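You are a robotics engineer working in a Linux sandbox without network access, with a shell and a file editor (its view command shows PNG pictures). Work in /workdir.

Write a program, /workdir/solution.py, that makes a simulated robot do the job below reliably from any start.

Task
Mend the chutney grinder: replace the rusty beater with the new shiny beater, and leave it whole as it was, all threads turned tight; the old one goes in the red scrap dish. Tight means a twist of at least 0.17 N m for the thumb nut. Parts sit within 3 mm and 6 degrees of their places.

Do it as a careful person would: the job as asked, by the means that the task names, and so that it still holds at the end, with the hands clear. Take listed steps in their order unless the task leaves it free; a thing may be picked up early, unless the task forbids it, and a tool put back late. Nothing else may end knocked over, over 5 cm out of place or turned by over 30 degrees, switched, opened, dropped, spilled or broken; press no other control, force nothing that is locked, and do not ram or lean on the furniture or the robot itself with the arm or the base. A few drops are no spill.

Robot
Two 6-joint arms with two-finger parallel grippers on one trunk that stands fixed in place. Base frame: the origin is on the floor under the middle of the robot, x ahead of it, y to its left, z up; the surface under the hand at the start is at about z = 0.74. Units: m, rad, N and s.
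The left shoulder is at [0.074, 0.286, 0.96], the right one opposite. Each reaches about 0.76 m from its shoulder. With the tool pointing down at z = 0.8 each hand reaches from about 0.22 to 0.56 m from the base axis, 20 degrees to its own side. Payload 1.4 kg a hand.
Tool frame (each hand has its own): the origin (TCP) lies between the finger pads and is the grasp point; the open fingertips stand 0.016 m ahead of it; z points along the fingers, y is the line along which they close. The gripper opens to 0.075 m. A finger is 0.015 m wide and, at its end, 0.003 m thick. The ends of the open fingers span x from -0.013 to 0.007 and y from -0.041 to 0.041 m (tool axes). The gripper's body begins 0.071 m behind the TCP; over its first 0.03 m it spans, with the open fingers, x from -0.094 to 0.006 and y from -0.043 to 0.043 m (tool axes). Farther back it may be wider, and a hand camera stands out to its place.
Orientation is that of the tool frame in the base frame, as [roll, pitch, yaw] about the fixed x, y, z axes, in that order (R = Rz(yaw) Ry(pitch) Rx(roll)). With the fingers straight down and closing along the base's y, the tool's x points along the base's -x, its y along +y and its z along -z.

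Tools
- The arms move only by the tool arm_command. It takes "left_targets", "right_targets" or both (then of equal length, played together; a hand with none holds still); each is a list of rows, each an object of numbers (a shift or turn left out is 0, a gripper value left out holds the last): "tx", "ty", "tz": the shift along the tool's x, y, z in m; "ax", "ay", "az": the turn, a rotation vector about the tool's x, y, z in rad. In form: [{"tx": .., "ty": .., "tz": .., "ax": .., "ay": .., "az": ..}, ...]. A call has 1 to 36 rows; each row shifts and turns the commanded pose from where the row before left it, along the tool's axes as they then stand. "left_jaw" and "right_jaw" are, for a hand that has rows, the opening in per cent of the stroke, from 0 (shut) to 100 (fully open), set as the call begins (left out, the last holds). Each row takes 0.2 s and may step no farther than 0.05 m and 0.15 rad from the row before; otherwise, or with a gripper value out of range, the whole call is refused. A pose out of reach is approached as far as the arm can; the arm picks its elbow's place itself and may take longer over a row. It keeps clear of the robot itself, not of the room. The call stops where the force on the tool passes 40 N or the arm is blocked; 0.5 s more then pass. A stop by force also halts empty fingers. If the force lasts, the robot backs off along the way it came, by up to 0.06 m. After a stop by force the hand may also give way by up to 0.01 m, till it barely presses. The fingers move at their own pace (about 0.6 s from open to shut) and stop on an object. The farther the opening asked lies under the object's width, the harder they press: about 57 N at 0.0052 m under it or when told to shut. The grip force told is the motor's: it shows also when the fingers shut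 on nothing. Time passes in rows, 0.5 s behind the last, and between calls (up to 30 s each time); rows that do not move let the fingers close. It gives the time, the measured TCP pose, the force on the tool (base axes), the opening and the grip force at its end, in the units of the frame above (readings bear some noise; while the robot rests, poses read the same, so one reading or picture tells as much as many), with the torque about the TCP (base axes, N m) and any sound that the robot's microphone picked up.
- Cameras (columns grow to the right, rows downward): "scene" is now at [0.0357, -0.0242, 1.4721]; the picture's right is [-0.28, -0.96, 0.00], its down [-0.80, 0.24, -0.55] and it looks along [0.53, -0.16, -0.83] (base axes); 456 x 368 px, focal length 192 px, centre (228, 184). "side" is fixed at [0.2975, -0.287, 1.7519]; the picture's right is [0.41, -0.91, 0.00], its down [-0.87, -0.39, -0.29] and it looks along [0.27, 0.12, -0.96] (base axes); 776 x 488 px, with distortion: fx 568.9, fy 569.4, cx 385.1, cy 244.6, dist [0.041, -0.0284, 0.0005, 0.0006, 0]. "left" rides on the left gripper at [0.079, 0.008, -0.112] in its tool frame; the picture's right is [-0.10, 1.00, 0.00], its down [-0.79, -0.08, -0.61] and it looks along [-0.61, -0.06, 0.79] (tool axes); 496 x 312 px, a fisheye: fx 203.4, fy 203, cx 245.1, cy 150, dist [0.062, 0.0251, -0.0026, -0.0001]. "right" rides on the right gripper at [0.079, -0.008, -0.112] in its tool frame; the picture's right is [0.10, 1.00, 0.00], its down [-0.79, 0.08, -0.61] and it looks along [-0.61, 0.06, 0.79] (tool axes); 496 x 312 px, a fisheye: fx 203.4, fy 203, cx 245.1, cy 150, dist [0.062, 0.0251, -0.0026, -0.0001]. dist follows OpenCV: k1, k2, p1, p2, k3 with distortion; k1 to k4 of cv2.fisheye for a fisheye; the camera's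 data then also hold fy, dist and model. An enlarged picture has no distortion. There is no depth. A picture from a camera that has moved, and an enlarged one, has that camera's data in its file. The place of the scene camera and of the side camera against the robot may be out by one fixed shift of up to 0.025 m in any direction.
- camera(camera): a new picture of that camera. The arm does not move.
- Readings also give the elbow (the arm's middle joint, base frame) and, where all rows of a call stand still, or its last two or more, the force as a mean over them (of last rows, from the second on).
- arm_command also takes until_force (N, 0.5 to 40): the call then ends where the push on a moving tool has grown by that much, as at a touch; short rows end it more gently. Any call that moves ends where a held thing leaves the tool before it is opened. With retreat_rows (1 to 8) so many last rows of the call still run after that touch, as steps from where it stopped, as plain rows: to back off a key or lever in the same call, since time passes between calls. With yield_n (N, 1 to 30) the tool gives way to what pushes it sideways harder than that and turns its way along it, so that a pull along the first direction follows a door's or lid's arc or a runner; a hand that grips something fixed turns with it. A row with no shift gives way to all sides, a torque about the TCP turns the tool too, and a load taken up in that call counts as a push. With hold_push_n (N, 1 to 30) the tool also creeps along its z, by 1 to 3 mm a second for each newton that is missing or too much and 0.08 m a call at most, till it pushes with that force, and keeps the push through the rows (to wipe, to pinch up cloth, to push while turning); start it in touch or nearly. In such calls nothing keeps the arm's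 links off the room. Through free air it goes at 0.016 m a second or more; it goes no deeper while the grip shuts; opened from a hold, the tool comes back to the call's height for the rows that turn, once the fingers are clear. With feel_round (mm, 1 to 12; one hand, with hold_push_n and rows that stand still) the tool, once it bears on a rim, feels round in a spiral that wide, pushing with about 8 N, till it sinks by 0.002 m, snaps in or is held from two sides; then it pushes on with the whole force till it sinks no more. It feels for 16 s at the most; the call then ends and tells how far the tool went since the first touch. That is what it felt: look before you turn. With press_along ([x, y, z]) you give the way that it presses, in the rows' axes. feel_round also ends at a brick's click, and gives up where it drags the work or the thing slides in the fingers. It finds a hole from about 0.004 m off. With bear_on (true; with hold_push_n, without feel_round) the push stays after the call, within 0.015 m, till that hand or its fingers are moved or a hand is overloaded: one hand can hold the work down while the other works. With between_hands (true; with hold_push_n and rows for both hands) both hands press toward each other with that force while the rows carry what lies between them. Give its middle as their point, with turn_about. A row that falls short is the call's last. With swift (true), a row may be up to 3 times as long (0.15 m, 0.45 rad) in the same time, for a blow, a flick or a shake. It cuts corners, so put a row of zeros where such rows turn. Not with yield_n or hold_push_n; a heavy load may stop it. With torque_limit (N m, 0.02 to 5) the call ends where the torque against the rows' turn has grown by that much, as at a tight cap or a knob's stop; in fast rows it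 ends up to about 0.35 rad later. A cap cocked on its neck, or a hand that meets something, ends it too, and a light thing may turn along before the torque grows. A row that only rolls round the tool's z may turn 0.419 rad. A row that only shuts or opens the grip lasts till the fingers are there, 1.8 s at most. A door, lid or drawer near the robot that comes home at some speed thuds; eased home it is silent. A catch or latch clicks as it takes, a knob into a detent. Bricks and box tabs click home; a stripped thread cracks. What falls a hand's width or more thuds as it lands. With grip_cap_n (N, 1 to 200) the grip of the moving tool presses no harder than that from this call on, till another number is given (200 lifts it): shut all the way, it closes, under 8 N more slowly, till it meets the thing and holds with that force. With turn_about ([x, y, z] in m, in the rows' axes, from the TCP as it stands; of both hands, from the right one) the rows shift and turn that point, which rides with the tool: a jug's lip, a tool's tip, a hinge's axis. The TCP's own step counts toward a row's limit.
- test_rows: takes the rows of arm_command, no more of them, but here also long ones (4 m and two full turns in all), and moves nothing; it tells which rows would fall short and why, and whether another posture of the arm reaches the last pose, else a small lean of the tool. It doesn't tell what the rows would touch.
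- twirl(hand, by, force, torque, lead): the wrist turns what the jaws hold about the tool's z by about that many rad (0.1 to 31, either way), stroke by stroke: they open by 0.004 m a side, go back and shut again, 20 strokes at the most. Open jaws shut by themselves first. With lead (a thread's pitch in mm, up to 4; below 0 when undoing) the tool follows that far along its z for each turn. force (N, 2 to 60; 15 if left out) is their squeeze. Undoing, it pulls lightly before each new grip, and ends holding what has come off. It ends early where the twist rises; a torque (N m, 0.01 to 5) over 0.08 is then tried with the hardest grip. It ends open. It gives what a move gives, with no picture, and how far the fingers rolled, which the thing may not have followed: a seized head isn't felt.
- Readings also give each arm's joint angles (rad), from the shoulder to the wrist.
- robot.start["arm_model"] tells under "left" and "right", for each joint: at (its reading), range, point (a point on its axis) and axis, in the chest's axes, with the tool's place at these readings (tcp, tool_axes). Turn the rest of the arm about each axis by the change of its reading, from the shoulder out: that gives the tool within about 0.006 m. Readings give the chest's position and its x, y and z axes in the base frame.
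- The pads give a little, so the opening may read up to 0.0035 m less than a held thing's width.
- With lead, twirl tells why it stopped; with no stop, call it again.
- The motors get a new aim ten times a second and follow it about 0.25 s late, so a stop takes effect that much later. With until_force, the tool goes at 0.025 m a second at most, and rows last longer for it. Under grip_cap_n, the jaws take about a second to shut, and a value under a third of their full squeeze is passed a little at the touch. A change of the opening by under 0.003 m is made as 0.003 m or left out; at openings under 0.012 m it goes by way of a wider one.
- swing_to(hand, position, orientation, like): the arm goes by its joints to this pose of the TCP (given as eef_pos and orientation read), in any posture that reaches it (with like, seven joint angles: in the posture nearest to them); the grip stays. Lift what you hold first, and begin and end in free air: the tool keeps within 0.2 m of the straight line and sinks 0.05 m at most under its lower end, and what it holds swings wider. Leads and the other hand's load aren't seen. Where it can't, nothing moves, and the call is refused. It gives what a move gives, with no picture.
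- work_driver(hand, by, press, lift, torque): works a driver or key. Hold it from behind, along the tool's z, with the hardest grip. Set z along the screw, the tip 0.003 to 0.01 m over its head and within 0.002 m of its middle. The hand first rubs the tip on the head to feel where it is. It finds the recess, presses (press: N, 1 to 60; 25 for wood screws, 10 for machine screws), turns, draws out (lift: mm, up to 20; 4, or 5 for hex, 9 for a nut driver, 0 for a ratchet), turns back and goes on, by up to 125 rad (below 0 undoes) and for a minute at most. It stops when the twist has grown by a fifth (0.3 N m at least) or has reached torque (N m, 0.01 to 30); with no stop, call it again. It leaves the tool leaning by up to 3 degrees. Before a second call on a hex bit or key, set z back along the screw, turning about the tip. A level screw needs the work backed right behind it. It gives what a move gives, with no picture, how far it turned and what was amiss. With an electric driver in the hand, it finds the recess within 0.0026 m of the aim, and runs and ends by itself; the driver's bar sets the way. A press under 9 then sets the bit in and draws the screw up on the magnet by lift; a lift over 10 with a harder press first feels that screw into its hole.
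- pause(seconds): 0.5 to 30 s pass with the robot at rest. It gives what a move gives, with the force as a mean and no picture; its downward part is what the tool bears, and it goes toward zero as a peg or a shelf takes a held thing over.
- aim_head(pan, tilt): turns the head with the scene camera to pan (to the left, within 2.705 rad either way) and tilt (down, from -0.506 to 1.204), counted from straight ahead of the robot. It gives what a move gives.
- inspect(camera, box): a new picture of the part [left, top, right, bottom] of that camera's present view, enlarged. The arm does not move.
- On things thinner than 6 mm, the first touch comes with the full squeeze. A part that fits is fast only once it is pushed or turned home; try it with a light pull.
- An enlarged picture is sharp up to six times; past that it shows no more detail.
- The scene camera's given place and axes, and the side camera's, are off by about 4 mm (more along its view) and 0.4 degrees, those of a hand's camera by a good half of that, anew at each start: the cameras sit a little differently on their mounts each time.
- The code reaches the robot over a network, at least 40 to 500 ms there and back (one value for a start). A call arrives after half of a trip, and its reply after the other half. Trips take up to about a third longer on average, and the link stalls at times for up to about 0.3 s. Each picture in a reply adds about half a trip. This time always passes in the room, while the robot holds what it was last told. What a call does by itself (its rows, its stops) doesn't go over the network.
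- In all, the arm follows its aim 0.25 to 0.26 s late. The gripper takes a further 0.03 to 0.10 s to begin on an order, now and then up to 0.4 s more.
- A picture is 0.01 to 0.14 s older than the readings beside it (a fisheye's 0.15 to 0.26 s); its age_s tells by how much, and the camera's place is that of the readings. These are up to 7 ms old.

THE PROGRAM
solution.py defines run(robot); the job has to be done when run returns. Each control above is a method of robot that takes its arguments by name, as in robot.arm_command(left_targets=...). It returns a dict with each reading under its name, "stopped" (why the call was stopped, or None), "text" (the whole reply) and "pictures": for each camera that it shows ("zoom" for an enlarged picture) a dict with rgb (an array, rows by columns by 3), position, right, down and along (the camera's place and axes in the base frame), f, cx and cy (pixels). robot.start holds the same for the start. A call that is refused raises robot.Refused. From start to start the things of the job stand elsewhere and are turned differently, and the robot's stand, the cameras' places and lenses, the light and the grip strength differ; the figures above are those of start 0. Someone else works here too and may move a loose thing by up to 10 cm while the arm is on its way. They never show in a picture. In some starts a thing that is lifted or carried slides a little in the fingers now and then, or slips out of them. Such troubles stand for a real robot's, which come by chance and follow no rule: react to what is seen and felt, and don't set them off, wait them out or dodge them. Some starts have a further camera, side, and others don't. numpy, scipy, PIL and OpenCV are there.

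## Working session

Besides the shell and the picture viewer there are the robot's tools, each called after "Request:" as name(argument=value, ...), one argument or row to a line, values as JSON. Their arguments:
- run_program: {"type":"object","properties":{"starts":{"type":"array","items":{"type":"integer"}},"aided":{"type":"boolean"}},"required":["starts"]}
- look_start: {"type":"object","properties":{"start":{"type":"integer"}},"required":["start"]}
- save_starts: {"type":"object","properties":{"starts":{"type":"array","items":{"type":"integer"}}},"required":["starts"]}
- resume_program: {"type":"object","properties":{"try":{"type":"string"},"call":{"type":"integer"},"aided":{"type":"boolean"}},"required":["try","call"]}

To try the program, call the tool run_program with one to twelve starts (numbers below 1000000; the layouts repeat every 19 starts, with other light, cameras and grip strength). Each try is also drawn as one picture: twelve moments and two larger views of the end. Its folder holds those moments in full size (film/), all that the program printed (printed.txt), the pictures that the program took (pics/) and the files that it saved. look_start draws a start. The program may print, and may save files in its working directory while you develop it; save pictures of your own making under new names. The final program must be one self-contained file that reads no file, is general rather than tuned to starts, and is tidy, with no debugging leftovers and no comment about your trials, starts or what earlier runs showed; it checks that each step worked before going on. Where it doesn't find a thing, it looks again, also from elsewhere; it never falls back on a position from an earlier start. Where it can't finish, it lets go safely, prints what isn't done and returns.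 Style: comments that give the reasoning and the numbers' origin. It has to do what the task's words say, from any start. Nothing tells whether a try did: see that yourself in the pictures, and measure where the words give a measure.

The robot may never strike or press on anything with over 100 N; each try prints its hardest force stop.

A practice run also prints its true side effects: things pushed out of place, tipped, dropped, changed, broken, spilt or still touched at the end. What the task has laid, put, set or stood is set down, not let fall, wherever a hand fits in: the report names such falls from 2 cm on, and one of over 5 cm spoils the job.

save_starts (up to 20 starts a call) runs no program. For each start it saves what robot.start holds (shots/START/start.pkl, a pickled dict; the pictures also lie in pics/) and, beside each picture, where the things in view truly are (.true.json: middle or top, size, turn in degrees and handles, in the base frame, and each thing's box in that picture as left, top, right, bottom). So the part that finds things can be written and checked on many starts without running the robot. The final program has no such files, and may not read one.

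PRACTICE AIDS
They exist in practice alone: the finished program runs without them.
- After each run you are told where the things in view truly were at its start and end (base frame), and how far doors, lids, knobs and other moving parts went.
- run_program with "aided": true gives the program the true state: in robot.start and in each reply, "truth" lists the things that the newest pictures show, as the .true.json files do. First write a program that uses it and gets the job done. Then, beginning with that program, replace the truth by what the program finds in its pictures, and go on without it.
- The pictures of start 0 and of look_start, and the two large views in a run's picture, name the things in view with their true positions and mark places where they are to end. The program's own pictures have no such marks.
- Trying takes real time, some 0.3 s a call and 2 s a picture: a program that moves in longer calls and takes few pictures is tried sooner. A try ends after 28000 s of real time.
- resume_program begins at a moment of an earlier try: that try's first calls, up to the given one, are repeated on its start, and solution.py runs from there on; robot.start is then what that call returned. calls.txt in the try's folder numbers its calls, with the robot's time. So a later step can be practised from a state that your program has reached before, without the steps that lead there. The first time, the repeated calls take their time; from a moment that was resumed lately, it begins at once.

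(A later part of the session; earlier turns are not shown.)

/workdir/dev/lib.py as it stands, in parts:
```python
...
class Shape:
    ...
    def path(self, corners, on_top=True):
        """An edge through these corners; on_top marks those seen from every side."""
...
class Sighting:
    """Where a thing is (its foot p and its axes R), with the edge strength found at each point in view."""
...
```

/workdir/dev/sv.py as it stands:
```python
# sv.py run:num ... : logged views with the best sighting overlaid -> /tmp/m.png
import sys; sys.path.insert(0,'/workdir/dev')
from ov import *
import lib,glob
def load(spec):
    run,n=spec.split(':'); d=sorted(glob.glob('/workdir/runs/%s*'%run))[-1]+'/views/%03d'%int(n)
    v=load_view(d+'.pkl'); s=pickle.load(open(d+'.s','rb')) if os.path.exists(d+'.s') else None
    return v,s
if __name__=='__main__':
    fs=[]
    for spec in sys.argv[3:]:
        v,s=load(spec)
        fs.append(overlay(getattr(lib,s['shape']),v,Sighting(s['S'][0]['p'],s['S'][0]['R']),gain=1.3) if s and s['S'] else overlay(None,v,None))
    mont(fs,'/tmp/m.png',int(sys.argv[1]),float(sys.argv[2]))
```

```bash
cd /workdir; cat > /tmp/y.py <<'E'
import glob,pickle,numpy as np,sys
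sys.path.insert(0,'/workdir/dev')
from lib import *
for d in sorted(glob.glob('/workdir/runs/043*')+glob.glob('/workdir/runs/042*')):
    o=[];seen=0
    S=[(int(f[-5:-2]),pickle.load(open(f,'rb'))) for f in sorted(glob.glob(d+'/views/*.s'))]
    k=[i for i,(n,s) in enumerate(S) if s['name']=='lid']
    for i in (k[0]-1,k[-1],k[-1]+1):
        n,s=S[i]; T=pickle.load(open(d+'/views/%03d.pkl'%n,'rb'))['truth']
        y=np.degrees(Sighting(s['S'][0]['p'],s['S'][0]['R']).yaw)
        o.append('%s %.1f (jar %d lid %d)'%(s['name'],y,T.get('chutney jar',{}).get('yaw',0),T.get('chutney jar lid',{}).get('yaw',0)))
    print(d[-7:],*o)
E
python3 /tmp/y.py; python3 dev/sv.py 3 1.0 043_start11:47 043_start10:45 043_start15:60; grep -A14 "STEP 11" runs/043_start9/out.txt | cut -c1-170
```

```text
_start4 jar 133.1 (jar 133 lid 133) lid 133.2 (jar 133 lid 133) jar 132.8 (jar 132 lid 133)
start10 jar 134.0 (jar 134 lid 134) lid 134.6 (jar 136 lid 135) jar 135.3 (jar 136 lid 134)
start11 jar 134.1 (jar 134 lid 134) lid 133.8 (jar 135 lid 134) jar 134.0 (jar 134 lid 134)
start12 jar 134.1 (jar 134 lid 134) lid 134.6 (jar 137 lid 134) jar 136.7 (jar 137 lid 134)
start13 jar 133.3 (jar 133 lid 133) lid 134.0 (jar 135 lid 134) jar 133.4 (jar 135 lid 133)
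start14 jar 133.8 (jar 133 lid 133) lid 134.1 (jar 135 lid 134) jar 136.1 (jar 135 lid 133)
start15 jar 134.7 (jar 135 lid 135) lid 135.0 (jar 136 lid 135) jar 132.7 (jar 136 lid 135)
start16 jar 133.8 (jar 134 lid 134) lid 134.3 (jar 137 lid 135) jar 135.7 (jar 137 lid 135)
start17 jar 133.8 (jar 133 lid 133) lid 134.4 (jar 133 lid 134) jar 134.1 (jar 133 lid 133)
_start6 jar 133.7 (jar 133 lid 133) lid 134.5 (jar 134 lid 134) jar 135.1 (jar 134 lid 133)
_start7 jar 135.3 (jar 135 lid 135) lid 135.6 (jar 137 lid 135) jar 135.0 (jar 137 lid 135)
_start8 jar 135.7 (jar 135 lid 135) lid 136.1 (jar 137 lid 136) jar 135.7 (jar 137 lid 135)
_start9 jar 134.5 (jar 134 lid 134) lid 134.8 (jar 135 lid 134) jar 136.2 (jar 135 lid 134)
STEP 11 tighten the thumb nut t766.0 cpu 65
  . r t766.8 n1 {'swing': 1} [ 0.4156 -0.0873  0.835 ] e [ 0.   0.2 -0. ] [-0.  -0.1  0. ] F [-1.   0.1 -0.1] T [-0.09 -0.03  0.  ] w 0.0224 g 57.6 
  . r t770.1 n12 {'jaw': 49.07} [ 0.4145 -0.088   0.8352] e [ 0.3 -1.1 -0.8] [-0.1  0.3 -0.4] F [ 2.1 -0.4 -0.8] T [ 0.   -0.06 -0.01] w 0.0364 g 0.1 
  . r t771.6 n4  [ 0.4152 -0.0861  0.8369] e [0.9 0.7 0.9] [ 0.  -0.   0.1] F [-3.5 -2.6 -0.1] T [ 0.06 -0.04  0.02] w 0.0364 g 0.1 
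  . r t773.1 n4  [ 0.414  -0.0865  0.8363] e [-0.2  0.3  0.2] [ 0.2 -0.1  0.4] F [-3.4 -2.2  0. ] T [ 0.02  0.03 -0.01] w 0.0364 g 0.1 
  . r t774.6 n4  [ 0.414  -0.0858  0.8364] e [-0.2  1.   0.4] [ 0.3 -0.2  0.4] F [-4.2 -2.6 -0.2] T [ 0.03 -0.03  0.03] w 0.0364 g 0.0 
  . r t776.1 n4  [ 0.4142 -0.0865  0.8363] e [-0.   0.3  0.3] [ 0.3 -0.2  0.5] F [0.8 1.2 0.1] T [0.02 0.03 0.03] w 0.0364 g 0.1 
  . r t777.4 n3 {'jaw': 49.07} [ 0.4141 -0.0866  0.8362] e [-0.1  0.2  0.2] [ 0.2 -0.2  0.5] F [1.3 1.4 0.1] T [0.02 0.01 0.03] w 0.0364 g 0.1 
  . r t778.8 n3 {'jaw': 0.0} [ 0.4156 -0.0867  0.8365] e [1.4 0.2 0.4] [-0.2 -0.4  0.3] F [-2.9 -1.8  0. ] T [-0.02 -0.17  0.01] w 0.0226 g 57.8 
  . r t780.1 n3  [ 0.4156 -0.0867  0.8365] e [1.4 0.2 0.4] [-0.2 -0.4  0.3] F [-3.  -2.4  0. ] T [ 0.   -0.12  0.01] w 0.0226 g 57.9 
  . r t781.4 n3  [ 0.4159 -0.0875  0.8364] e [ 1.6 -0.6  0.4] [-0.1 -0.3  1.4] F [-0.8 -1.   0. ] T [-0.04  0.13  0.12] w 0.0226 g 58.3 
  . r t782.8 n3  [ 0.4159 -0.0875  0.8365] e [ 1.7 -0.7  0.4] [-0.  -0.2  1.7] F [-2.  -1.6  0. ] T [-0.04  0.13  0.19] w 0.0226 g 57.4 
  . r t784.1 n3  [ 0.4159 -0.0875  0.8365] e [ 1.7 -0.7  0.5] [ 0.  -0.2  1.8] F [-0.7 -0.5  0.3] T [-0.09  0.19  0.2 ] w 0.0226 g 57.9 
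  . r t785.4 n3  [ 0.4159 -0.0876  0.8365] e [ 1.6 -0.8  0.5] [-0.1 -0.1  2.2] F [-4.1 -3.2  0.5] T [-0.07  0.2   0.23] w 0.0224 g 58.7 
  . r t786.7 n3  [ 0.416  -0.0878  0.8362] e [ 1.7 -1.   0.2] [-0.1 -0.3  2. ] F [1.6 1.2 1.7] T [ 0.05 -0.01  0.24] w 0.0224 g 57.7 
```

View /tmp/m.png

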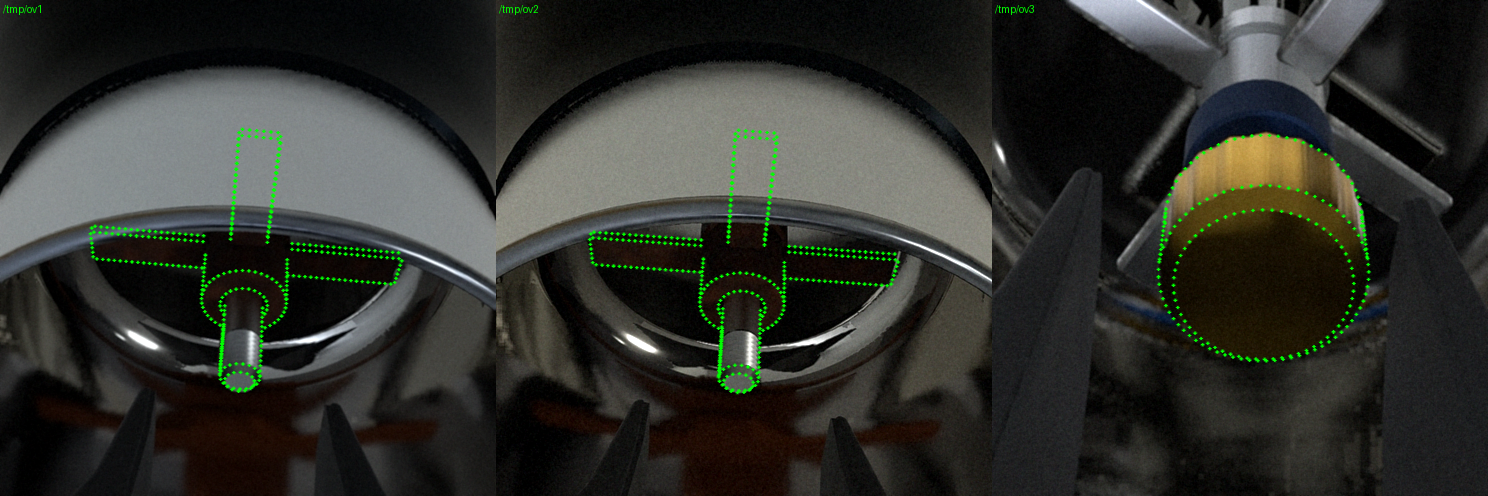

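```bash
cd /workdir && wc -l src/*.py dev/*.py dev/b.sh && cat dev/b.sh && cat src/p1_geom.py src/p2_calib.py
```

```text
   183 src/p1_geom.py
   195 src/p2_calib.py
   233 src/p3_arm.py
   221 src/p4_sight.py
    74 src/p5_shapes.py
   474 src/p6_bench.py
    40 src/p7_moves.py
   534 src/p8_job.py
    13 src/p9_run.py
   103 dev/base.py
    17 dev/cam.py
    55 dev/devlib.py
    45 dev/devrun.py
    21 dev/e1.py
     7 dev/e10.py
    14 dev/e11.py
    31 dev/e12.py
    10 dev/e2.py
    18 dev/e3.py
    17 dev/e4.py
    15 dev/e5.py
    13 dev/e6.py
    33 dev/e7.py
    18 dev/e8.py
    15 dev/e9.py
    25 dev/fit.py
    34 dev/kin.py
     7 dev/lay.py
  2067 dev/lib.py
    79 dev/mock.py
    14 dev/mont.py
    15 dev/odd.py
    53 dev/ov.py
    23 dev/reg.py
    80 dev/sfm.py
     3 dev/sub.py
    14 dev/sv.py
    24 dev/top.py
    11 dev/tt.py
     9 dev/vm.py
    28 dev/x1.py
     2 dev/b.sh
  4887 total
#!/bin/bash
cd /workdir; cat src/p[0-9]*.py dev/devlib.py dev/devrun.py "$@" > solution.py; cp solution.py dev/lib.py; python3 -m pyflakes solution.py 2>/dev/null | grep -v "imported but" ; python3 -c "import ast;ast.parse(open('/workdir/solution.py').read())"
from collections import namedtuple
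from itertools import product

import cv2
import numpy as np
from scipy import ndimage
from scipy.linalg import block_diag
from scipy.optimize import least_squares
from scipy.spatial.transform import Rotation

UP = np.array([0.0, 0.0, 1.0])
SIDE = {"left": 1, "right": -1}
TABLE_Z = 0.74


class Failed(Exception):
    """A step could not be done; the text says which."""


# ---------------------------------------------------------------- geometry

def turn(vector):
    return Rotation.from_rotvec(vector).as_matrix()


def turn_of(matrix):
    return Rotation.from_matrix(matrix).as_rotvec()


def rot_x(a):
    c, s = np.cos(a), np.sin(a)
    return np.array([[1, 0, 0], [0, c, -s], [0, s, c]])


def rot_y(a):
    c, s = np.cos(a), np.sin(a)
    return np.array([[c, 0, s], [0, 1, 0], [-s, 0, c]])


def rot_z(a):
    c, s = np.cos(a), np.sin(a)
    return np.array([[c, -s, 0], [s, c, 0], [0, 0, 1]])


def wrap(a, period=2 * np.pi):
    return (a + period / 2) % period - period / 2


def heading(a):
    return np.array([np.cos(a), np.sin(a), 0.0])


def at_height(p, z):
    return np.array([p[0], p[1], z])


def flat_distance(p, q):
    return float(np.hypot(p[0] - q[0], p[1] - q[1]))


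HANGING = np.diag([-1.0, 1.0, -1.0])


def down(yaw, lean=0.0):
    """Fingers down, the hand's camera looking along `yaw`; `lean` swings the fingertips that way."""
    return rot_z(yaw) @ rot_y(-lean) @ HANGING


def yaw_of(R):
    """The yaw of down() that has the same closing line as R."""
    return np.arctan2(-R[0, 1], R[1, 1])


# Link lengths and joint ranges are those of robot.start["arm_model"], with the joints set straight.
UPPER_ARM, FOREARM, WRIST = 0.264, np.array([0.245, 0.0, 0.06]), np.array([0.0, 0.0, -0.074])
WRIST_TO_TCP = np.array([0.0439, 0.0, 0.1663])
JOINT_LOW = np.array([-2.58, -1.53, 0.035, -1.536, 0.035, -2.059])
JOINT_HIGH = np.array([3.01, 2.059, 3.05, 1.536, 3.10, 2.059])


def shoulder(hand):
    return np.array([0.06, 0.3 * SIDE[hand], 0.96])


def forward(hand, q):
    """Tool pose at the six joint angles q."""
    s = SIDE[hand]
    R = rot_z(-s * q[0])
    p = shoulder(hand) + 0.02 * R[:, 0]
    R = R @ rot_y(q[1])
    p = p + UPPER_ARM * R[:, 2]
    R = R @ rot_y(q[2] - np.pi / 2)
    p = p + R @ FOREARM
    R = R @ rot_y(q[3] - np.pi / 2)
    p = p + R @ WRIST
    R = R @ rot_x(s * (q[4] - np.pi / 2)) @ rot_z(s * q[5]) @ HANGING
    return p + R @ WRIST_TO_TCP, R


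def inverse(hand, p, R):
    """Joint angles (elbow up) for a tool pose, or None if the arm is too short."""
    s = SIDE[hand]
    wrist = p - R @ WRIST_TO_TCP - shoulder(hand)
    swing = np.arctan2(wrist[1], wrist[0])
    M = rot_z(-swing) @ R @ HANGING
    pitch = np.arctan2(M[0, 2], M[2, 2])
    side = -np.arcsin(np.clip(M[1, 2], -1, 1))
    roll = np.arctan2(M[1, 0], M[1, 1])
    end = rot_z(-swing) @ wrist - [0.02, 0, 0] - rot_y(pitch) @ WRIST
    span = np.hypot(end[0], end[2])
    cosine = (UPPER_ARM ** 2 + span ** 2 - FOREARM @ FOREARM) / (2 * UPPER_ARM * span)
    if abs(cosine) > 1:
        return None
    upper = np.arctan2(end[0], end[2]) - np.arccos(cosine)
    fore = end - UPPER_ARM * np.array([np.sin(upper), 0, np.cos(upper)])
    fore = np.arctan2(FOREARM[2], FOREARM[0]) - np.arctan2(fore[2], fore[0])
    return np.array([-s * swing, upper, fore - upper + np.pi / 2, pitch - fore + np.pi / 2,
                     np.pi / 2 + s * side, s * roll])


# ---------------------------------------------------------------- pictures

class View:
    """A picture with its lens and its camera's pose (the columns of R: right, down, along)."""

    def __init__(self, picture):
        self.rgb = np.ascontiguousarray(picture["rgb"])
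        self.f = np.array([picture["f"], picture.get("fy", picture["f"])], float)
        self.c = np.array([picture["cx"], picture["cy"]], float)
        self.k = np.array(picture["dist"], float) if picture.get("model") == "fisheye" else None
        u, _, v = np.linalg.svd(np.array([picture[a] for a in ("right", "down", "along")], float).T)
        self.p, self.R = np.array(picture["position"], float), u @ v
        self.size = np.array(self.rgb.shape[1::-1])
        self.fields = {}    # edge fields, by their blur

    def project(self, points):
        """Picture coordinates, counted from the corner of the first pixel."""
        x = (np.asarray(points, float) - self.p) @ self.R
        if self.k is None:
            return self.c + self.f * x[..., :2] / np.maximum(x[..., 2:], 1e-6)
        r = np.maximum(np.hypot(x[..., 0], x[..., 1]), 1e-9)
        angle = np.minimum(np.arctan2(r, x[..., 2]), 1.6)
        angle = angle * np.polyval([*self.k[::-1], 1], angle ** 2)
        return self.c + self.f * x[..., :2] * (angle / r)[..., None]

    def bearings(self, pixels):
        """Unit rays in the camera's own axes."""
        x = (np.asarray(pixels, float) - self.c) / self.f
        r = np.maximum(np.hypot(x[..., 0], x[..., 1]), 1e-9)
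        if self.k is None:
            angle = np.arctan(r)
        else:
            angle = r.copy()
            for _ in range(8):
                slope = np.polyval([*(self.k * [3, 5, 7, 9])[::-1], 1], angle ** 2)
                angle = angle - (angle * np.polyval([*self.k[::-1], 1], angle ** 2) - r) / slope
        return np.concatenate([x * (np.sin(angle) / r)[..., None], np.cos(angle)[..., None]], -1)

    def on_level(self, pixels, z):
        """Where the rays through these pixels meet the level z."""
        rays = self.bearings(pixels) @ self.R.T
        return self.p + rays * ((z - self.p[2]) / rays[..., 2])[..., None]

    def shows(self, points, pixels):
        """Which of the points, projected to these pixels, are in the picture and not behind the hand."""
        sight = points - self.p
        shown = np.all((pixels > 3) & (pixels < self.size - 3), axis=-1)
        shown &= sight @ self.R[:, 2] > 0.45 * np.linalg.norm(sight, axis=-1)     # the fisheye's circle
        p, R = self.tool
        for solid in self.covers:
            shown[shown] = ~blocked((self.p - p) @ R, (points[shown] - p) @ R, solid)
        return shown

    def sample(self, image, pixels):
        """Values of an image of this view's size at picture coordinates (any array shape)."""
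        flat = (pixels.reshape(-1, 2) - 0.5).astype(np.float32)
        padded = np.zeros((len(flat) // 1000 * 1000 + 1000, 2), np.float32)     # remap wants short rows
        padded[:len(flat)] = flat
        values = cv2.remap(image, padded.reshape(-1, 1000, 2), None, cv2.INTER_LINEAR,
                           borderMode=cv2.BORDER_REPLICATE)
        return values.reshape(len(padded), -1)[:len(flat)].reshape(pixels.shape[:-1] + image.shape[2:])


# ---------------------------------------------------------------- the arm's own errors

class ArmErrors:
    """What lies between the motors' readings and the true hand.

    The readings are out by a constant angle at each joint, which tilts the hand by several
    degrees, and the camera sits a little off its stated mount. Both show in how the room moves
    through the hand's pictures, so they are fitted to corner points seen from a dozen poses.
    """

    def __init__(self, hand, tool, view):
        self.hand = hand
        p, R = tool
        self.mount = (R.T @ (view.p - p), R.T @ view.R)
        self.x = np.zeros(12)       # six joint offsets, the camera's shift, the camera's turn
        self.tilt, self.shift = np.eye(3), np.zeros(3)      # bring the arm's frame onto the base frame

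    def joints_of(self, view):
        R = view.R @ self.mount[1].T
        return inverse(self.hand, view.p - R @ self.mount[0], R)

    def camera_in_tool(self, x=None):
        x = self.x if x is None else x
        return self.mount[0] + x[6:9], turn(x[9:12]) @ self.mount[1]

    def camera(self, q, x):
        p, R = self.tool(q, x)
        place, axes = self.camera_in_tool(x)
        return p + R @ place, R @ axes

    def tool(self, q, x=None):
        p, R = forward(self.hand, q + (self.x if x is None else x)[:6])
        return self.tilt @ p + self.shift, self.tilt @ R

    def joints_for(self, p, R):
        q = inverse(self.hand, (p - self.shift) @ self.tilt, self.tilt.T @ R)
        return None if q is None else q - self.x[:6]

    def level(self, point, normal):
        """Turns and lifts the frame so that the plane through the point becomes the table."""
        righting = turn(np.cross(normal, UP))
        self.tilt, self.shift = righting @ self.tilt, righting @ (self.shift - point) + at_height(point, TABLE_Z)

    def place(self, view):
        """Puts a view of this hand's camera where the camera truly was."""
        if not hasattr(view, "q"):
            view.q = self.joints_of(view)
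        view.p, view.R = self.camera(view.q, self.x)
        view.tool = self.tool(view.q)
        return view

    # Expected sizes: the first joint's offset only turns the whole frame and is left alone; the
    # camera's mount is good to about 2.5 mm and 0.25 degrees; the gears' play is near 0.12 degrees.
    SPREAD = np.array([1e-5, 0.015, 0.015, 0.1, 0.1, 0.1] + [0.0025] * 3 + [0.004] * 3)
    PLAY = 0.002

    def fit(self, views):
        """Fits the errors; returns the number of sightings that agree with the fit."""
        for view in views:
            self.place(view)
        points = [corner_points(view) for view in views]
        pairs = match_points(points)
        if len(pairs) < 200:
            return 0
        rays = np.concatenate([view.bearings(p[0]) for view, p in zip(views, points)])
        owner = np.concatenate([np.full(len(p[0]), i) for i, p in enumerate(points)])
        pairs = pairs[self._fit_pairs(views, rays, owner, pairs)]
        used, track = link_tracks(pairs, owner)
        if len(used) < 200:
            return 0
        agreeing = self._adjust(views, rays[used], owner[used], track)
        # The errors are smallest at the fingertips in the middle of the work space, so the fitted
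        # frame is moved to agree with the readings there.
        q = inverse(self.hand, np.array([0.38, 0.15 * SIDE[self.hand], 0.87]), down(-0.4 * SIDE[self.hand]))
        self.shift = forward(self.hand, q)[0] - forward(self.hand, q + self.x[:6])[0]
        for view in views:
            self.place(view)
        return agreeing

    def _fit_pairs(self, views, rays, owner, pairs):
        """First fit: two rays to one point lie in one plane with the line between the cameras."""
        i, j = owner[pairs[:, 0]], owner[pairs[:, 1]]

        def misfit(offsets):
            poses = [self.camera(view.q, np.r_[0, offsets, np.zeros(6)]) for view in views]
            places, axes = np.array([p for p, _ in poses]), np.array([R for _, R in poses])
            d = np.einsum("nij,nj->ni", axes[owner], rays)
            line = places[j] - places[i]
            line /= np.linalg.norm(line, axis=1, keepdims=True) + 1e-9
            return np.einsum("ni,ni->n", np.cross(d[pairs[:, 0]], d[pairs[:, 1]]), line)

        offsets = np.zeros(5)
        for scale in (0.04, 0.012, 0.004):
            offsets = least_squares(lambda o: np.r_[misfit(o), 0.02 * o / self.SPREAD[1:6]], offsets,
                                    loss="cauchy", f_scale=scale, x_scale=0.01, max_nfev=15).x
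        self.x = np.r_[0, offsets, np.zeros(6)]
        return np.abs(misfit(offsets)) < 0.012

    def _adjust(self, views, rays, owner, track):
        """Bundle adjustment of the errors, each picture's play and the points (Gauss-Newton)."""
        n, m = len(views), track.max() + 1
        spread = np.r_[self.SPREAD, np.full(6 * n, self.PLAY)]
        x = np.r_[self.x, np.zeros(6 * n)]
        points = None
        for scale in (0.01, 0.007, 0.005, 0.003, 0.002, 0.002, 0.0015, 0.0015, 0.0015, 0.0015):
            places, axes, slopes = np.zeros((n, 3)), np.zeros((n, 3, 3)), np.zeros((n, 6, len(x)))
            for i, view in enumerate(views):
                q = view.q + x[12 + 6 * i:18 + 6 * i]
                places[i], axes[i] = self.camera(q, x[:12])
                for k in range(12):
                    p, R = self.camera(q, x[:12] + 1e-6 * np.eye(12)[k])
                    slopes[i, :, k] = np.r_[turn_of(R @ axes[i].T), p - places[i]] / 1e-6
                slopes[i, :, 12 + 6 * i:18 + 6 * i] = slopes[i, :, :6]
            d = np.einsum("nij,nj->ni", axes[owner], rays)
            if points is None:
                across = np.eye(3) - d[:, :, None] * d[:, None, :]
                sums = sum_by(track, np.einsum("nij,nj->ni", across, places[owner]), m)
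                points = np.linalg.solve(sum_by(track, across, m) + 1e-9 * np.eye(3), sums[..., None])[..., 0]
            sight = points[track] - places[owner]
            length = np.linalg.norm(sight, axis=1)
            sight /= length[:, None]
            error = np.linalg.norm(sight - d, axis=1)
            weight = 1 / np.sqrt(1 + (error / scale) ** 2) / 0.0015 * (error < 6 * scale) * (length > 0.1)
            by_point = (np.eye(3) - sight[:, :, None] * sight[:, None, :]) / length[:, None, None]
            by_pose = np.concatenate([np.cross(d[:, None, :], -np.eye(3)), -by_point], 2)
            by_x = by_pose @ slopes[owner] * weight[:, None, None]
            by_point *= weight[:, None, None]
            misfit = (sight - d) * weight[:, None]
            # The points are eliminated first (Schur complement), which leaves a small dense system.
            to_point = by_point.transpose(0, 2, 1)
            inverse_pp = np.linalg.inv(sum_by(track, to_point @ by_point, m) + 4 * np.eye(3))
            mixed = sum_by(track, to_point @ by_x, m)
            pull = sum_by(track, np.einsum("nij,nj->ni", to_point, misfit), m)
            flat, reduced = by_x.reshape(-1, len(x)), (inverse_pp @ mixed).reshape(-1, len(x))
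            normal = flat.T @ flat - mixed.reshape(-1, len(x)).T @ reduced + np.diag(spread ** -2.0)
            step = -np.linalg.solve(normal, flat.T @ misfit.ravel() - reduced.T @ pull.ravel() + x / spread ** 2)
            x += step
            points -= np.einsum("nij,nj->ni", inverse_pp, pull + mixed @ step)
        self.x = x[:12]
        self.debug = dict(play=x[12:].reshape(n, 6), sd=np.sqrt(np.diag(np.linalg.inv(normal)))[:12], err=np.median(error), cnt=np.bincount(owner[error < 0.004], minlength=n), points=points)  # DEV
        return int((error < 0.004).sum())


def sum_by(index, values, count):
    total = np.zeros((count,) + values.shape[1:])
    np.add.at(total, index, values)
    return total


def corner_points(view):
    grey = cv2.cvtColor(view.rgb, cv2.COLOR_RGB2GRAY)
    grey = np.clip(grey * (170 / max(np.percentile(grey, 90), 20)), 0, 255).astype(np.uint8)
    grey = cv2.resize(grey, None, fx=1.5, fy=1.5, interpolation=cv2.INTER_CUBIC)
    sift = cv2.SIFT_create(1500, contrastThreshold=0.015, enable_precise_upscale=True)
    keys, looks = sift.detectAndCompute(grey, None)
    if looks is None:
        return np.zeros((0, 2)), np.zeros((0, 128), np.float32)
    small = np.array([k.size < 14 for k in keys])       # large blobs are placed too vaguely
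    pixels = (np.array([k.pt for k in keys]) + 0.5) / 1.5
    return pixels[small], np.sqrt(looks / (looks.sum(1, keepdims=True) + 1e-6))[small]


def match_points(points):
    """Pairs of point numbers (counted through all pictures) that look alike and like no other."""
    first = np.cumsum([0] + [len(p[0]) for p in points])
    pairs = [np.zeros((0, 2), int)]
    for i, (pixels_i, looks_i) in enumerate(points):
        for j, (pixels_j, looks_j) in enumerate(points[:i]):
            if min(len(pixels_i), len(pixels_j)) < 10:
                continue
            likeness = looks_i @ looks_j.T
            a = np.arange(len(likeness))
            b = likeness.argmax(1)
            good = likeness.argmax(0)[b] == a
            best = likeness[a, b]
            likeness[a, b] = 0
            good &= 1 - best < 0.6 * (1 - likeness.max(1))
            good &= np.linalg.norm(pixels_i - pixels_j[b], axis=1) > 3      # the gripper rides along
            pairs.append(np.stack([first[i] + a[good], first[j] + b[good]], 1))
    return np.concatenate(pairs)


def link_tracks(pairs, owner):
    """Chains pairs into tracks of three or more sightings, at most one from each picture."""
    label = np.arange(len(owner))
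    while np.any(label[pairs[:, 0]] != label[pairs[:, 1]]):
        low = label[pairs].min(1)
        np.minimum.at(label, pairs[:, 0], low)
        np.minimum.at(label, pairs[:, 1], low)
    size = np.bincount(label, minlength=len(owner))
    pictures = np.bincount(np.unique(np.stack([label, owner], 1), axis=0)[:, 0], minlength=len(owner))
    used = np.nonzero((size[label] >= 3) & (size[label] == pictures[label]))[0]
    return used, np.unique(label[used], return_inverse=True)[1]
```

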